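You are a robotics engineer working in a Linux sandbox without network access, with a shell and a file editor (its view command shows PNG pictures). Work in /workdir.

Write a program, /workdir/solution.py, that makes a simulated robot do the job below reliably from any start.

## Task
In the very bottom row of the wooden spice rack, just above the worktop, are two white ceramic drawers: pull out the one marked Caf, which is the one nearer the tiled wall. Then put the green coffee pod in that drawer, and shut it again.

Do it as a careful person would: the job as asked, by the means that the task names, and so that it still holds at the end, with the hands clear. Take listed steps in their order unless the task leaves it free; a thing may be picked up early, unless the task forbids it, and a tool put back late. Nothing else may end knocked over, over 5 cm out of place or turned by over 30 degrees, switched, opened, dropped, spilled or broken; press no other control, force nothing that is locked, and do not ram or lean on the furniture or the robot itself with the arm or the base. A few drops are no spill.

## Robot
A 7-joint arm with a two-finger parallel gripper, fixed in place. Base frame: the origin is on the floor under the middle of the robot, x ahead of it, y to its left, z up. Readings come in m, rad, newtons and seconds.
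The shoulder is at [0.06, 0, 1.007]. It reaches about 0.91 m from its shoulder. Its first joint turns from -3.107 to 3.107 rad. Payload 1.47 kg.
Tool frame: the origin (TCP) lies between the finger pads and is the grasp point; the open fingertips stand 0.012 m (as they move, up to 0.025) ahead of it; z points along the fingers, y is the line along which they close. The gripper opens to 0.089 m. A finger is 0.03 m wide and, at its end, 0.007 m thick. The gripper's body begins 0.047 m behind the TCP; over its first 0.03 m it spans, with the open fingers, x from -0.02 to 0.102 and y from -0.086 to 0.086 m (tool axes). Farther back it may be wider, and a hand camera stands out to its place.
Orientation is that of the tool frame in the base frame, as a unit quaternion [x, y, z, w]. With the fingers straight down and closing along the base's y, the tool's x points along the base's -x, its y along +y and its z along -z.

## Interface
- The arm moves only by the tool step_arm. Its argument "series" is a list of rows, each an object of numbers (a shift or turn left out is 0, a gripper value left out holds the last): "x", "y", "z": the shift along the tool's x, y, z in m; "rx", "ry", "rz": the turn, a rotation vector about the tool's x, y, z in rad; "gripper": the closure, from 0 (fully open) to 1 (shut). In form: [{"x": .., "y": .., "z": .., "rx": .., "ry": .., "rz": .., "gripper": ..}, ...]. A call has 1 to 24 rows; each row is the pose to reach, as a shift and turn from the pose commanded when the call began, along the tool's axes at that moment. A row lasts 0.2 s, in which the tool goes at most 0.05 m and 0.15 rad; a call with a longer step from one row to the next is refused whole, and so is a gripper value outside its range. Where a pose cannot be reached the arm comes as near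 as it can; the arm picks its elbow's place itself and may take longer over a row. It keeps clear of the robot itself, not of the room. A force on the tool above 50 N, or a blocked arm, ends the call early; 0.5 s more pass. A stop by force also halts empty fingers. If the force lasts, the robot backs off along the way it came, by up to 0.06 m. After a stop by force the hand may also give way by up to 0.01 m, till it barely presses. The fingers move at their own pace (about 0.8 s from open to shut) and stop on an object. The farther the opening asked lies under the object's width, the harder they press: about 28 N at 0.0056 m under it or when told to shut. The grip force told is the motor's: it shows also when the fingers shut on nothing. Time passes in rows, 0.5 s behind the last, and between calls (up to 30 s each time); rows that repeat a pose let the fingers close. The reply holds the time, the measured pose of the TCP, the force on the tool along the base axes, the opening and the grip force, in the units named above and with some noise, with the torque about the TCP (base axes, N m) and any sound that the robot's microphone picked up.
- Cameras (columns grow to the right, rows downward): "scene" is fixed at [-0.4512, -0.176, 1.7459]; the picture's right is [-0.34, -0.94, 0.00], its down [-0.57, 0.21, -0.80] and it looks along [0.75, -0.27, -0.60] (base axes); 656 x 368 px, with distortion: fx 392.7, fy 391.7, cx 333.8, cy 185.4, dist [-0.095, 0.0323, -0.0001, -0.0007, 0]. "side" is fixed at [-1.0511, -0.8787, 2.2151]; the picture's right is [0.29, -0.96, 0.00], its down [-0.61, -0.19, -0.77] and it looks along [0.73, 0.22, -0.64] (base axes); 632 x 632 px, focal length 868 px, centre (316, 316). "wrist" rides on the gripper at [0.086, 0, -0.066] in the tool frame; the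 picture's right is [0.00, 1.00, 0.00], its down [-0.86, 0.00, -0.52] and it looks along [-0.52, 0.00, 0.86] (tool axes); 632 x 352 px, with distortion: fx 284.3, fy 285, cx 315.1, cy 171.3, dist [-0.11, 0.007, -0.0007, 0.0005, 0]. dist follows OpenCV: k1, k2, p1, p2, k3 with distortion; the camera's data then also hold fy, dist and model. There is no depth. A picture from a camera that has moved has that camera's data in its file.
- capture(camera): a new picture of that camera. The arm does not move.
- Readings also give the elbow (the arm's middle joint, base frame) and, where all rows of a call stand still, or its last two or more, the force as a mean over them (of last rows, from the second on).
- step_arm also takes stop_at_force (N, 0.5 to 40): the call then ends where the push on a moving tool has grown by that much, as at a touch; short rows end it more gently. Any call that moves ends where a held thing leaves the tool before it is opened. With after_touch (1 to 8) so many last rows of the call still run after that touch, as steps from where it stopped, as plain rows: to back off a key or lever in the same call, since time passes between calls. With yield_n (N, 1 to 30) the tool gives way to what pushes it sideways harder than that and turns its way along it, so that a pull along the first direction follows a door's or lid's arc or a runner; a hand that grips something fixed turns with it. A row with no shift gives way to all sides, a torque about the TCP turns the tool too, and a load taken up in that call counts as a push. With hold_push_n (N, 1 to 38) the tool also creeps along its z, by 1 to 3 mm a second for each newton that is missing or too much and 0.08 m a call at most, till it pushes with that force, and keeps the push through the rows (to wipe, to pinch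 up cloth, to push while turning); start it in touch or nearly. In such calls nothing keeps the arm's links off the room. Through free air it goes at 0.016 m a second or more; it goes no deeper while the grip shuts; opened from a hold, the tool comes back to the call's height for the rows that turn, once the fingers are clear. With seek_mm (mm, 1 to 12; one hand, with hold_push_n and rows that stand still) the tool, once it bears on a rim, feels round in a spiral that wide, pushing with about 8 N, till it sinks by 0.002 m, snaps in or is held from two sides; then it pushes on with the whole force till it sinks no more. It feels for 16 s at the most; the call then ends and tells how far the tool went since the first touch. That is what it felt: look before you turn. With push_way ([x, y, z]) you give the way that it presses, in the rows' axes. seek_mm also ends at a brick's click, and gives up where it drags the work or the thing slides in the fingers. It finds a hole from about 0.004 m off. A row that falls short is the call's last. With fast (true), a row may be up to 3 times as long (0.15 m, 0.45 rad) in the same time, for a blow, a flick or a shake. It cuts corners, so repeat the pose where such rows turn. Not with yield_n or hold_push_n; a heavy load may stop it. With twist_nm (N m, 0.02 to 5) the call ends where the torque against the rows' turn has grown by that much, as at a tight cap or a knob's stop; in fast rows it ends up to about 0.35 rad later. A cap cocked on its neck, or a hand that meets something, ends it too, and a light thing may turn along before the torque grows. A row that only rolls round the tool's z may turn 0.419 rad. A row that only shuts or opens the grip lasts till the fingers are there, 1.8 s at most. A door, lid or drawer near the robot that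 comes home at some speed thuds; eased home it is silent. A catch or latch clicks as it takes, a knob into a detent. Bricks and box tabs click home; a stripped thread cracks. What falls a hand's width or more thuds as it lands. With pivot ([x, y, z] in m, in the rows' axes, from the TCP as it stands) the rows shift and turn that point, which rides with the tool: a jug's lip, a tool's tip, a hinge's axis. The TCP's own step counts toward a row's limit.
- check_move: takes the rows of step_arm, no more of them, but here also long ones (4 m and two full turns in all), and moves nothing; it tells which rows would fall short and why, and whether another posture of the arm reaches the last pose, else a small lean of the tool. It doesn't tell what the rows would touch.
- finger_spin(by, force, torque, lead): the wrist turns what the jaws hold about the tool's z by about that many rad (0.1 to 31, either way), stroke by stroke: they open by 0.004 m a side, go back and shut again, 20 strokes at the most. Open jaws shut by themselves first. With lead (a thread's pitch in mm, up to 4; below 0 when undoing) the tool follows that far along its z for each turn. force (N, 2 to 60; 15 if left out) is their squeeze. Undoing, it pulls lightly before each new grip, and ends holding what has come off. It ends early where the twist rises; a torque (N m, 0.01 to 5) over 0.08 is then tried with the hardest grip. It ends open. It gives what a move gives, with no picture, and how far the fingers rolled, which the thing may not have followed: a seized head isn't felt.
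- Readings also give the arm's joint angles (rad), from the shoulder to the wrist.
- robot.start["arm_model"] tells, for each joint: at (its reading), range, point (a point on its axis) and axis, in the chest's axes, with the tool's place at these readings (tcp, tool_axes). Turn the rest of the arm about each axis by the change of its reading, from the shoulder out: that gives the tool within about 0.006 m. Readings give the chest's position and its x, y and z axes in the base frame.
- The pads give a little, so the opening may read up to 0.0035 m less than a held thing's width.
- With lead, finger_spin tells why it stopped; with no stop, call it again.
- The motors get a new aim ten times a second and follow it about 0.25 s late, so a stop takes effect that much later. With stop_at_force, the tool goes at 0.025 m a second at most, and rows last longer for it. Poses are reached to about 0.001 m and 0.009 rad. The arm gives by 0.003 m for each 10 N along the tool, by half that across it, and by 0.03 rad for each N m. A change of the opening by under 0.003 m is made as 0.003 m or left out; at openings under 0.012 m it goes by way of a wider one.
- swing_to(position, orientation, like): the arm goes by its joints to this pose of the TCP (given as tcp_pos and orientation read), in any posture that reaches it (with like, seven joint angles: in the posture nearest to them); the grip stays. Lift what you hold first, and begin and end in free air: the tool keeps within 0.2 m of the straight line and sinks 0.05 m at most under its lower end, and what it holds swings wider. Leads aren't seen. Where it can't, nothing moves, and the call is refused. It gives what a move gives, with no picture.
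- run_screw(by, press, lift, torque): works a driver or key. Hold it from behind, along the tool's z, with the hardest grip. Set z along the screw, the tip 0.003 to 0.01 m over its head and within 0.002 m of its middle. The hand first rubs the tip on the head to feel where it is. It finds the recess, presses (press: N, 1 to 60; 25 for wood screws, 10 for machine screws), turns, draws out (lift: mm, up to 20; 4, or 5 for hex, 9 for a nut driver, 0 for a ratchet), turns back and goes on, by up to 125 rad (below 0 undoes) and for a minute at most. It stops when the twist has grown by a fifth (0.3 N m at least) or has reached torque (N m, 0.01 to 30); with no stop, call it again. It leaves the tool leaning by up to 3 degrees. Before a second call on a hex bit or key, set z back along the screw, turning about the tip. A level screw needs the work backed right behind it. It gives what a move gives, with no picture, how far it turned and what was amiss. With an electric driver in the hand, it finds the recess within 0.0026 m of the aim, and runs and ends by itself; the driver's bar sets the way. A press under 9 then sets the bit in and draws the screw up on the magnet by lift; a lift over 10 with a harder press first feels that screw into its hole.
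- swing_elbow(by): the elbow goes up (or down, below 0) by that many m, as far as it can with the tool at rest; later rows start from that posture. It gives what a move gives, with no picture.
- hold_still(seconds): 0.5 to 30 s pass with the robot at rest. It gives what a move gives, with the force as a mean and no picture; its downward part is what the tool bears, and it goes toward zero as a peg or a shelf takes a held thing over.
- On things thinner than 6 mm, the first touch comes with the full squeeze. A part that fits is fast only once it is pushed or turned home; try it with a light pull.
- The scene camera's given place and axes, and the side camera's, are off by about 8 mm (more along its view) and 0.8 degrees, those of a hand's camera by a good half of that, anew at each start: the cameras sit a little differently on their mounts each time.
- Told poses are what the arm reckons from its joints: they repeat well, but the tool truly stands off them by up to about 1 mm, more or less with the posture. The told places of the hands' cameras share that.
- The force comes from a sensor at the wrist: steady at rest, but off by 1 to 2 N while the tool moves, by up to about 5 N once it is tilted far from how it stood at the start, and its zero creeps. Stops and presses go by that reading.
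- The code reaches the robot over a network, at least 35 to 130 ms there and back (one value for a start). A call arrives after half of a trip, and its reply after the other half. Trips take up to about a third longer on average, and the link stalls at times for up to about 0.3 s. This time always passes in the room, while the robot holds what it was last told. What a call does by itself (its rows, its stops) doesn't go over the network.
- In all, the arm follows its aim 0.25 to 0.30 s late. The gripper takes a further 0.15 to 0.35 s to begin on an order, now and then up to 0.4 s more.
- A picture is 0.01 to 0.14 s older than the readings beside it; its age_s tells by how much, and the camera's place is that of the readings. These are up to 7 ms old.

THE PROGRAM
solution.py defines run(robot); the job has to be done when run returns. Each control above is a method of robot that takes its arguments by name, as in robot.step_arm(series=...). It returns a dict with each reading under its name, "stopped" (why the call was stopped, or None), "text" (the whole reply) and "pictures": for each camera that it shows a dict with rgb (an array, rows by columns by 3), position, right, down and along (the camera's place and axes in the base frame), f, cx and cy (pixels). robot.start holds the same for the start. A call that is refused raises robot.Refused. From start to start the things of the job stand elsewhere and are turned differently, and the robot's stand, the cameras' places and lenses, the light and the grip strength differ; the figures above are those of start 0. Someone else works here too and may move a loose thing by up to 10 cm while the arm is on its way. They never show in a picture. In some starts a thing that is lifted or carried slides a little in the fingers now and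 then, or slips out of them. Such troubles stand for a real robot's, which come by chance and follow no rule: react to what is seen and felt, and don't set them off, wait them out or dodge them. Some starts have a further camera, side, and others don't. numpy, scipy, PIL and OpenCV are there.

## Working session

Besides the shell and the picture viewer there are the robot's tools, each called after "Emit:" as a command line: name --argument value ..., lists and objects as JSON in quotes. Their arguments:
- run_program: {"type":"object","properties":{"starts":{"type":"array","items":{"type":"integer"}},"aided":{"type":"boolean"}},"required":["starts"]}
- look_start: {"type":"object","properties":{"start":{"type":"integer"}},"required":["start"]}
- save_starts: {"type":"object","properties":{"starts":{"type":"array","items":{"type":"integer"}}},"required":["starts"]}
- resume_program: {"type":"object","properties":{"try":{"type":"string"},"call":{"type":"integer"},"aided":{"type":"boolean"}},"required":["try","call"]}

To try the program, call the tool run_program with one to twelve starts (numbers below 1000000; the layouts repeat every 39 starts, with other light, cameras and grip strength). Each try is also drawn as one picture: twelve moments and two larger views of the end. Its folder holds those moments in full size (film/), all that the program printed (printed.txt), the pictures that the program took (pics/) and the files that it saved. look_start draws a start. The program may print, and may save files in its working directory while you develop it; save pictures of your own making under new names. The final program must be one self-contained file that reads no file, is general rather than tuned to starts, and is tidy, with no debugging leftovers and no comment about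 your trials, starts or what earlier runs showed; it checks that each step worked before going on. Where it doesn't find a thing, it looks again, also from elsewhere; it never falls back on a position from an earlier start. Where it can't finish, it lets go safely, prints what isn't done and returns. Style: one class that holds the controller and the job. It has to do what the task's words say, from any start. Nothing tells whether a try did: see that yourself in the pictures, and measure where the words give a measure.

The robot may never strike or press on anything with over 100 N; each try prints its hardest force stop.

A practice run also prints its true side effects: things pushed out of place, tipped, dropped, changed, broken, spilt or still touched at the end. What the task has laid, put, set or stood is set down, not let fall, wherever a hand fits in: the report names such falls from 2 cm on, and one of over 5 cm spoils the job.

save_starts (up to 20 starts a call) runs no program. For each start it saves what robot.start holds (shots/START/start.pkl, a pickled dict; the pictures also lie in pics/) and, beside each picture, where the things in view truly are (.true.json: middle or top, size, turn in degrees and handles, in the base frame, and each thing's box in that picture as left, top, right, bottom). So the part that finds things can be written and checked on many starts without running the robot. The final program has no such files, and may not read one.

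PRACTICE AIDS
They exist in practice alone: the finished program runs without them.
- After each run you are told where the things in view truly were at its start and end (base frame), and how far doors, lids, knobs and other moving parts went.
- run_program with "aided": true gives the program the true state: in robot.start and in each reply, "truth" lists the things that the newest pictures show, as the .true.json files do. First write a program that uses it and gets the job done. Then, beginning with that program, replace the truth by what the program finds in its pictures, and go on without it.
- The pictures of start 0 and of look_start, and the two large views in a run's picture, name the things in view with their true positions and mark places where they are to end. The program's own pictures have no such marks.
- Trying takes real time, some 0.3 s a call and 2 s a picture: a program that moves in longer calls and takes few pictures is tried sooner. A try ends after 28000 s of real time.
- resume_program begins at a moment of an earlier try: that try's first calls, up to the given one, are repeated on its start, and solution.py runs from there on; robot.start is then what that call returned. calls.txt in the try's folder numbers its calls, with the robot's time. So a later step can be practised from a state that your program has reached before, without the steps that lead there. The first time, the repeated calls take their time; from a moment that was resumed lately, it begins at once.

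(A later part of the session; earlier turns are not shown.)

View /workdir/chk327.png

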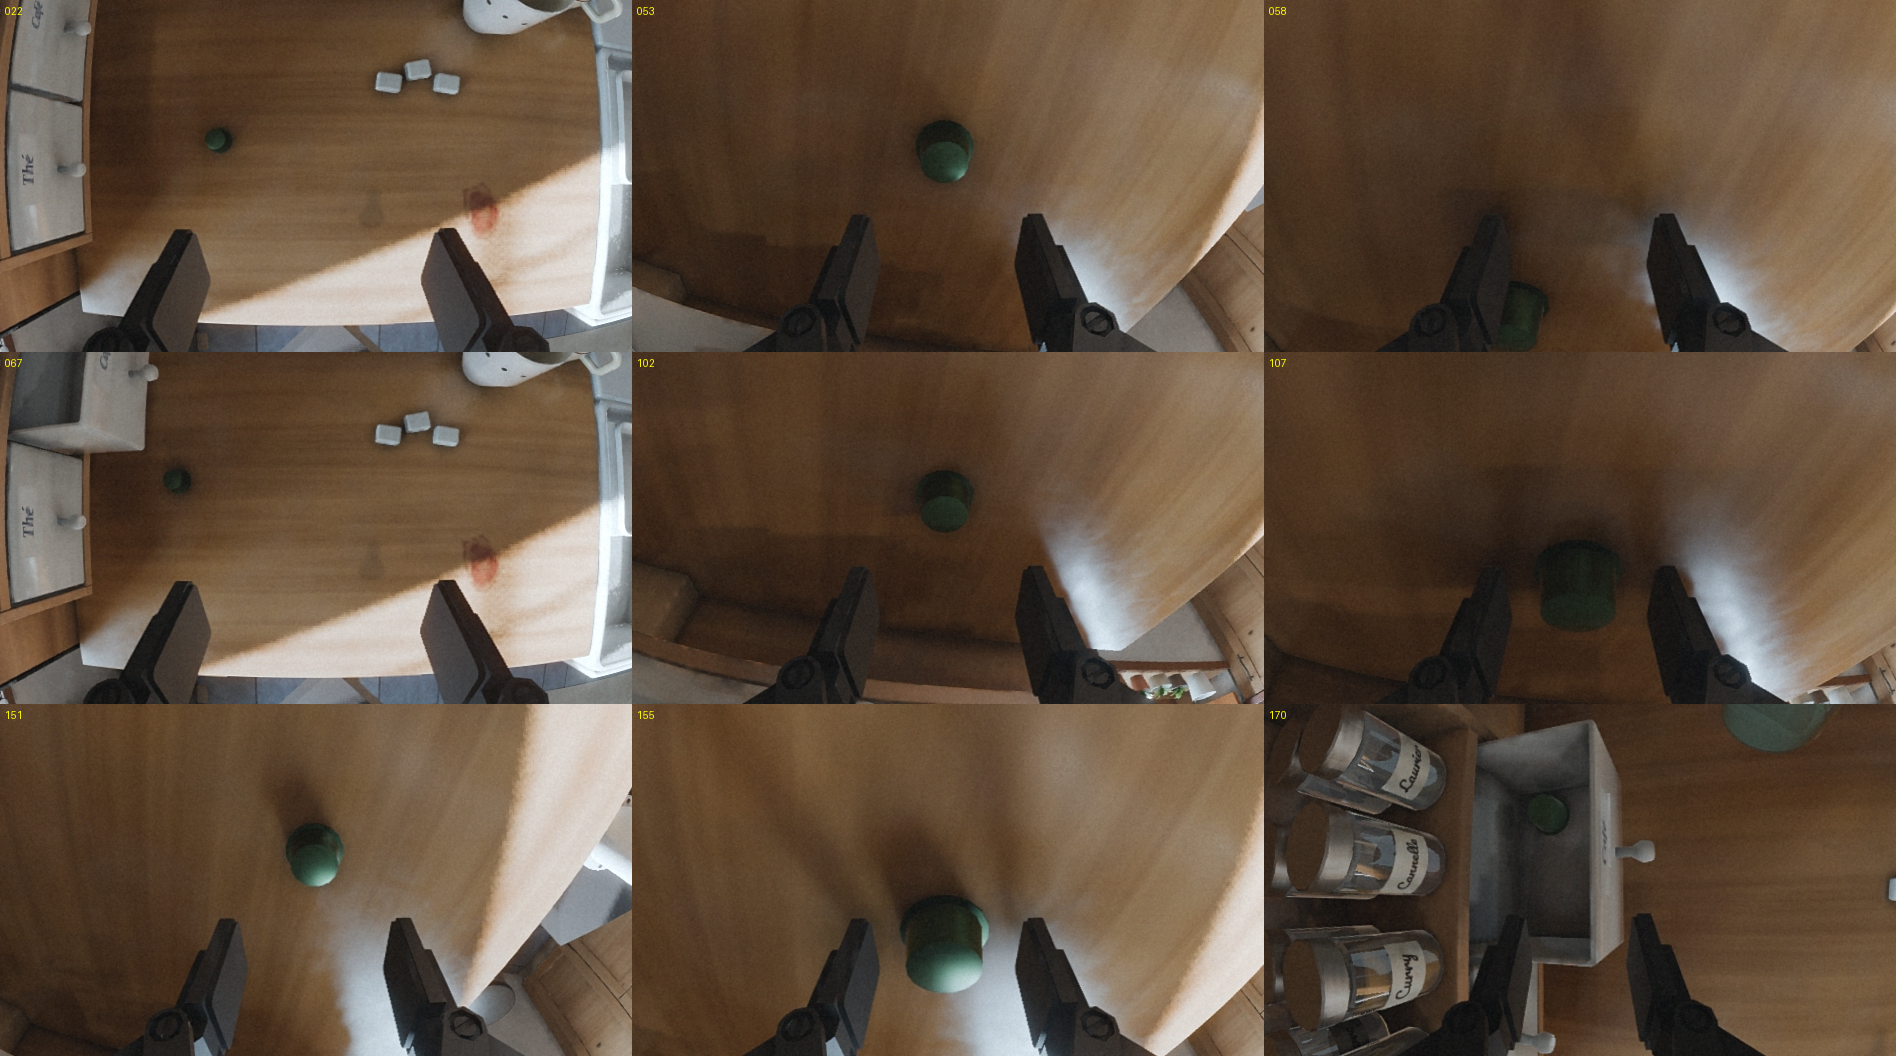

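View /workdir/chk31.png

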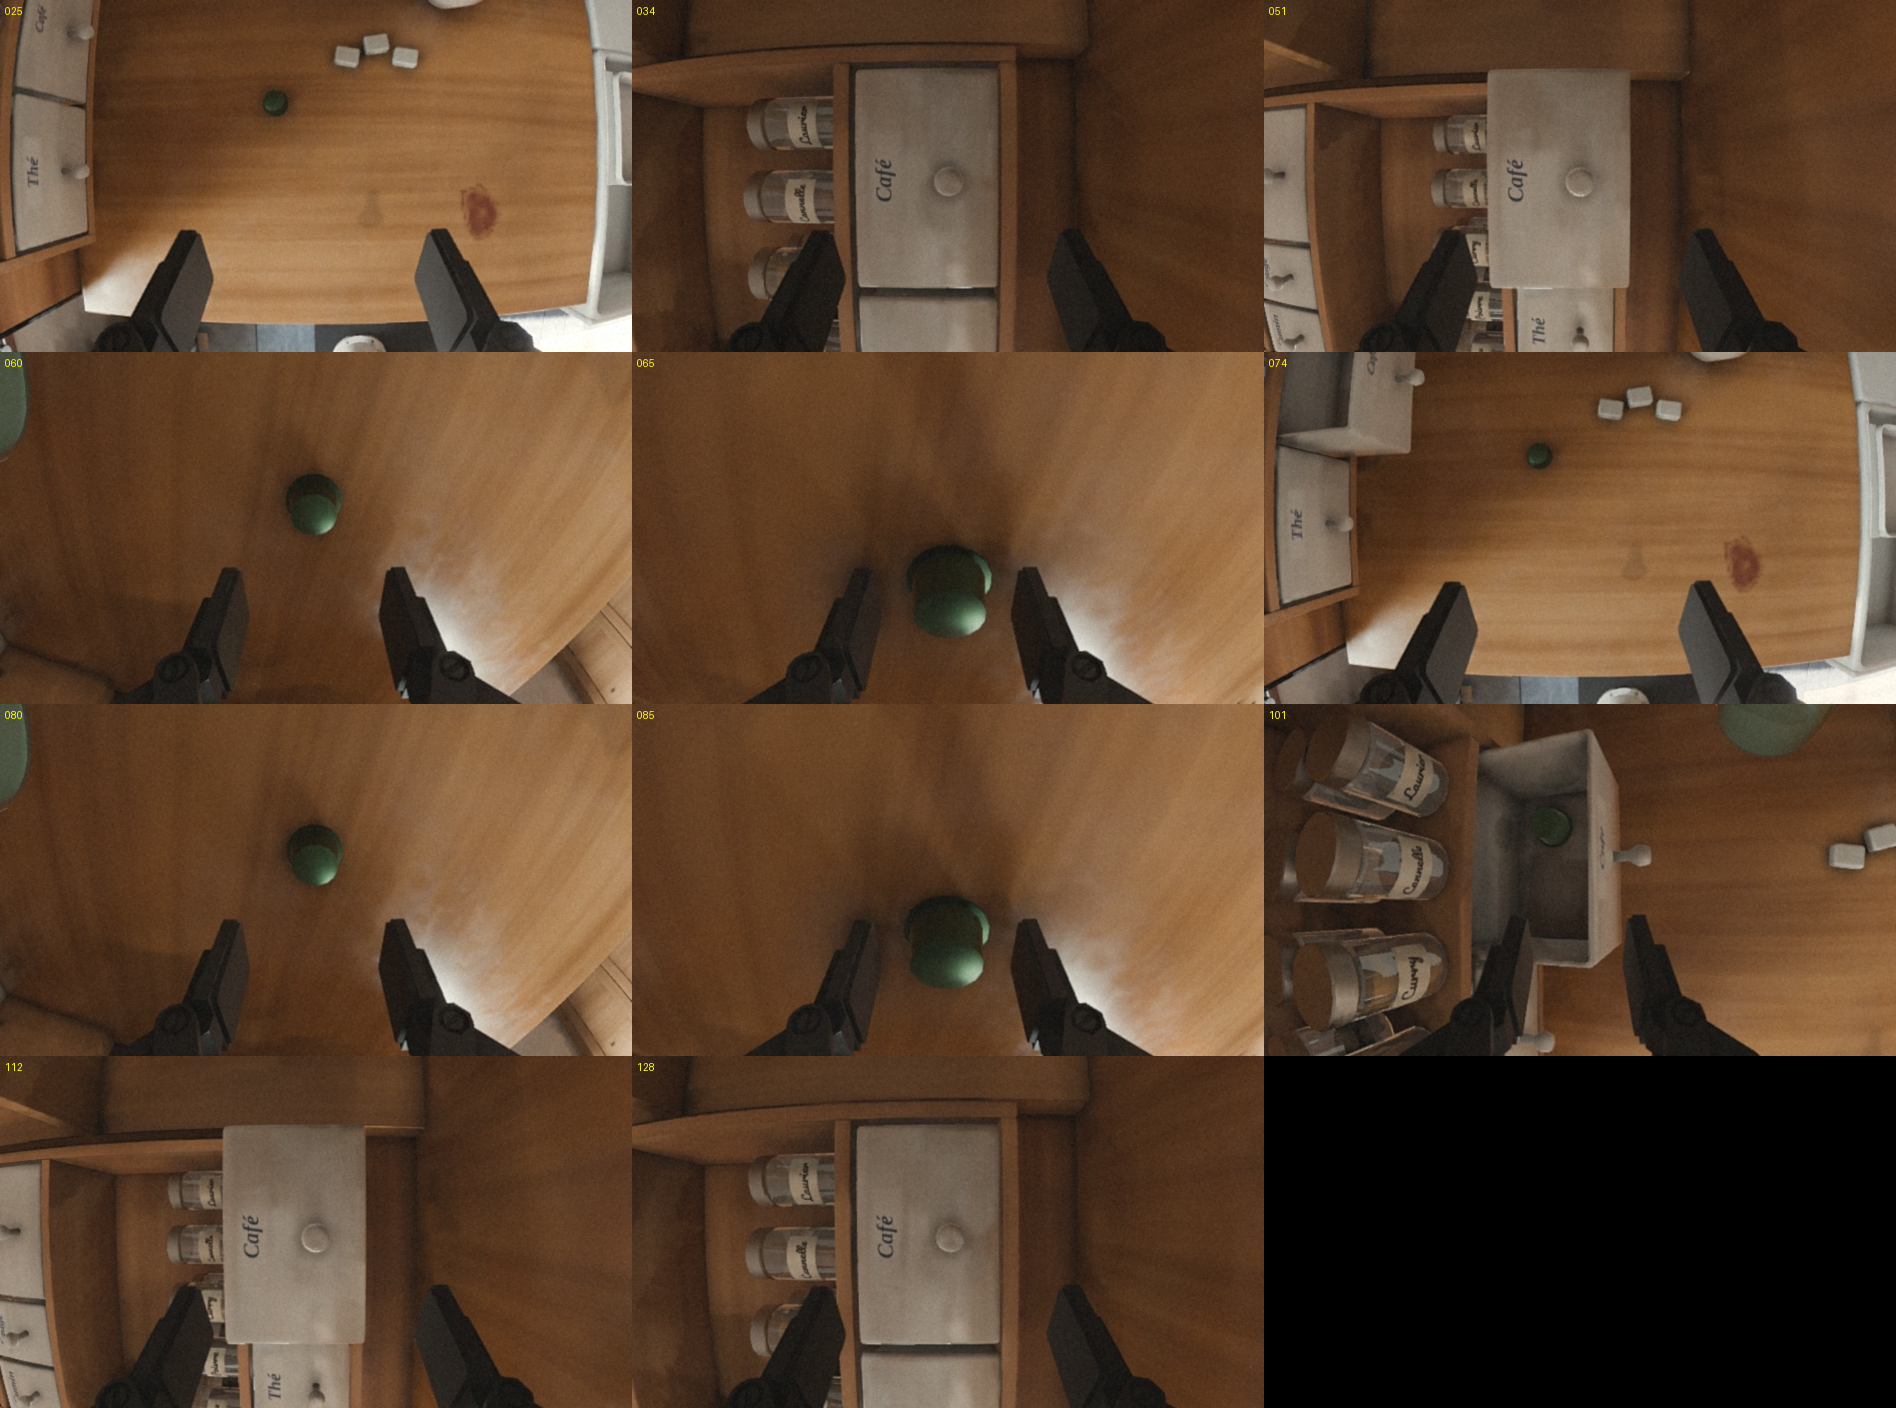

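```bash
cd /workdir && python3 - <<'E'
from PIL import Image, ImageDraw
import glob
S=Image.new('RGB',(474*4,264*6))
for i,s in enumerate([30,31,32,33,34,35,36,37,38,327,331,337]):
    d=f'runs/026_start{s}'
    p=sorted(glob.glob(d+'/pics/*_wrist.png'))
    calls=[l.split()[-1] for l in open(d+'/calls.txt')]
    extra=sum(1 for a,b in zip(calls,calls[1:]) if a=='hold_still' and b!='capture')
    print(s,'wrist pictures',len(p),'stops while holding',extra)
    for k,q in enumerate((p[-3],p[-1])):
        im=Image.open(q).convert('RGB').resize((474,264))
        ImageDraw.Draw(im).text((5,5),f'{s} {q[-13:-10]}',fill=(255,255,0))
        S.paste(im,(((i%2)*2+k)*474,(i//2)*264))
S.save('chk_all.png')
E
cmp solution.py runs/026_start30/solution.py && echo same
```

```text
30 wrist pictures 12 stops while holding 0
31 wrist pictures 15 stops while holding 1
32 wrist pictures 13 stops while holding 0
33 wrist pictures 12 stops while holding 0
34 wrist pictures 12 stops while holding 0
35 wrist pictures 12 stops while holding 0
36 wrist pictures 12 stops while holding 0
37 wrist pictures 12 stops while holding 0
38 wrist pictures 12 stops while holding 0
327 wrist pictures 23 stops while holding 0
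331 wrist pictures 12 stops while holding 0
337 wrist pictures 13 stops while holding 0
same
```

View /workdir/chk_all.png

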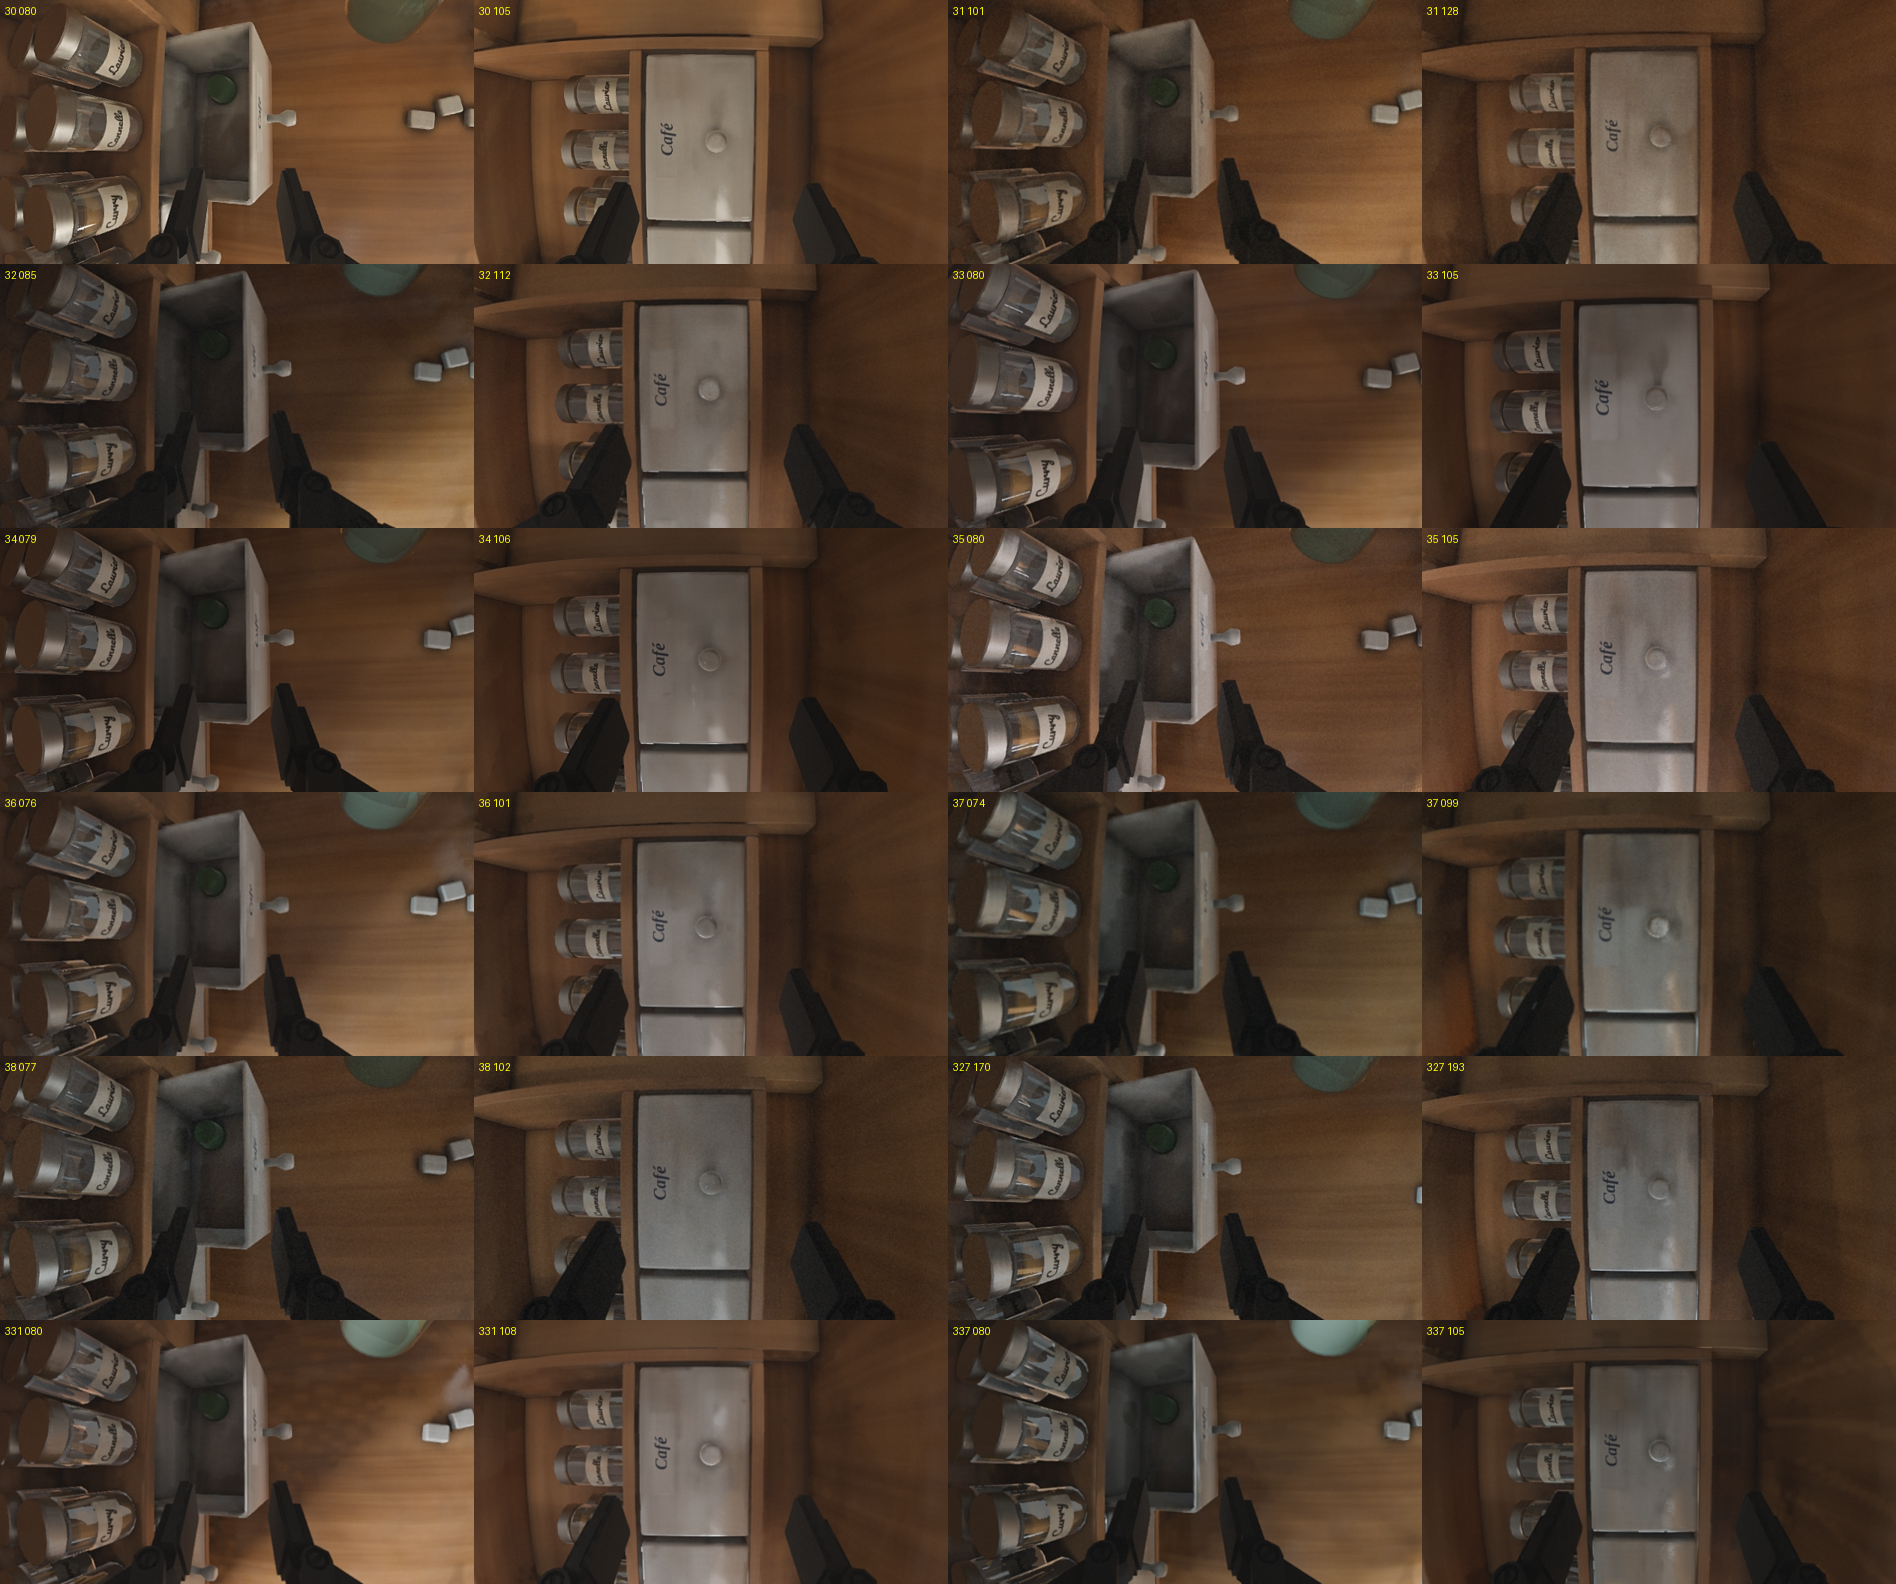

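```bash
cd /workdir && python3 - <<'E'
from PIL import Image, ImageDraw
import glob
S=Image.new('RGB',(474*4,264*2))
for i,s in enumerate([32,337]):
    p=sorted(glob.glob(f'runs/026_start{s}/pics/*_wrist.png'))
    for k,q in enumerate((p[4],p[7],p[8],p[9])):
        im=Image.open(q).convert('RGB').resize((474,264))
        ImageDraw.Draw(im).text((5,5),f'{s} {q[-13:-10]}',fill=(255,255,0))
        S.paste(im,(k*474,i*264))
S.save('chk_extra.png')
E
grep -nE 'open\(|pickle|truth|imwrite|\.save|print\(' solution.py
```

```text
884:            print(f"Stopped because {trouble}. Not done: {', '.join(STEPS[self.done:])}.")
```

View /workdir/chk_extra.png

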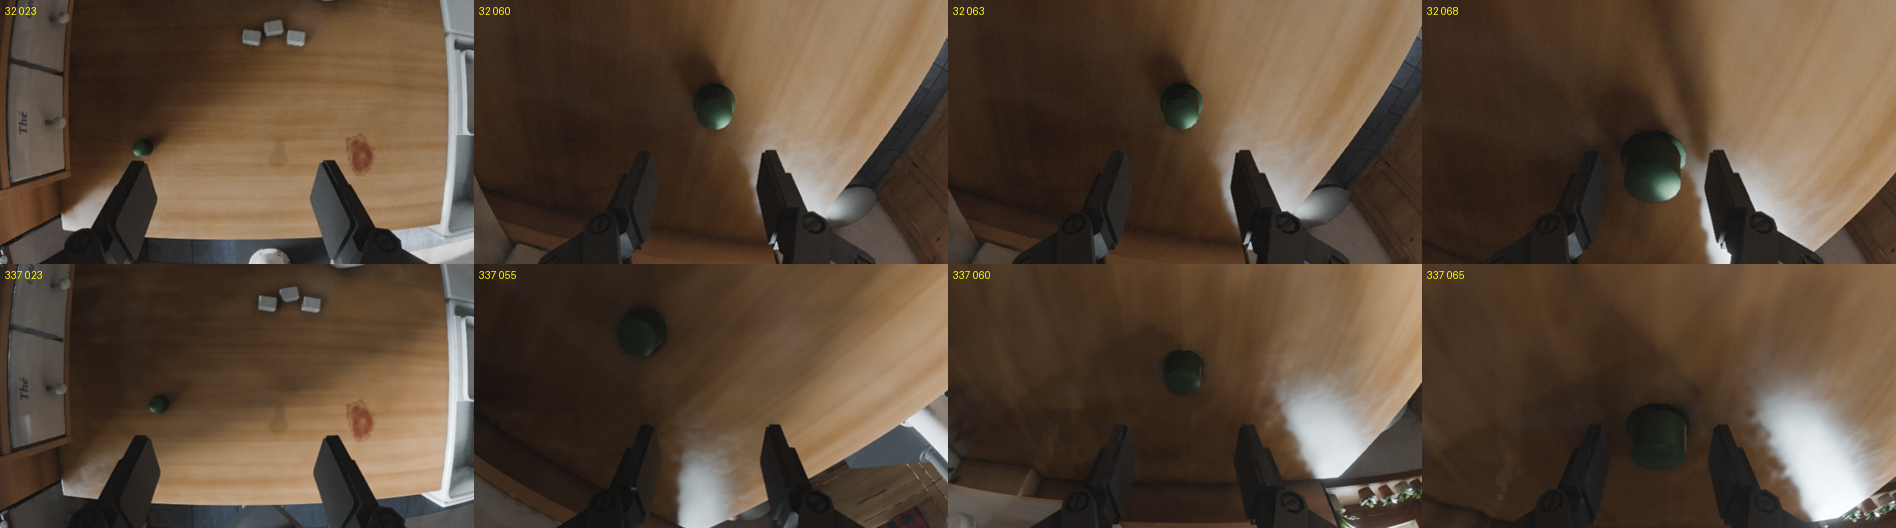

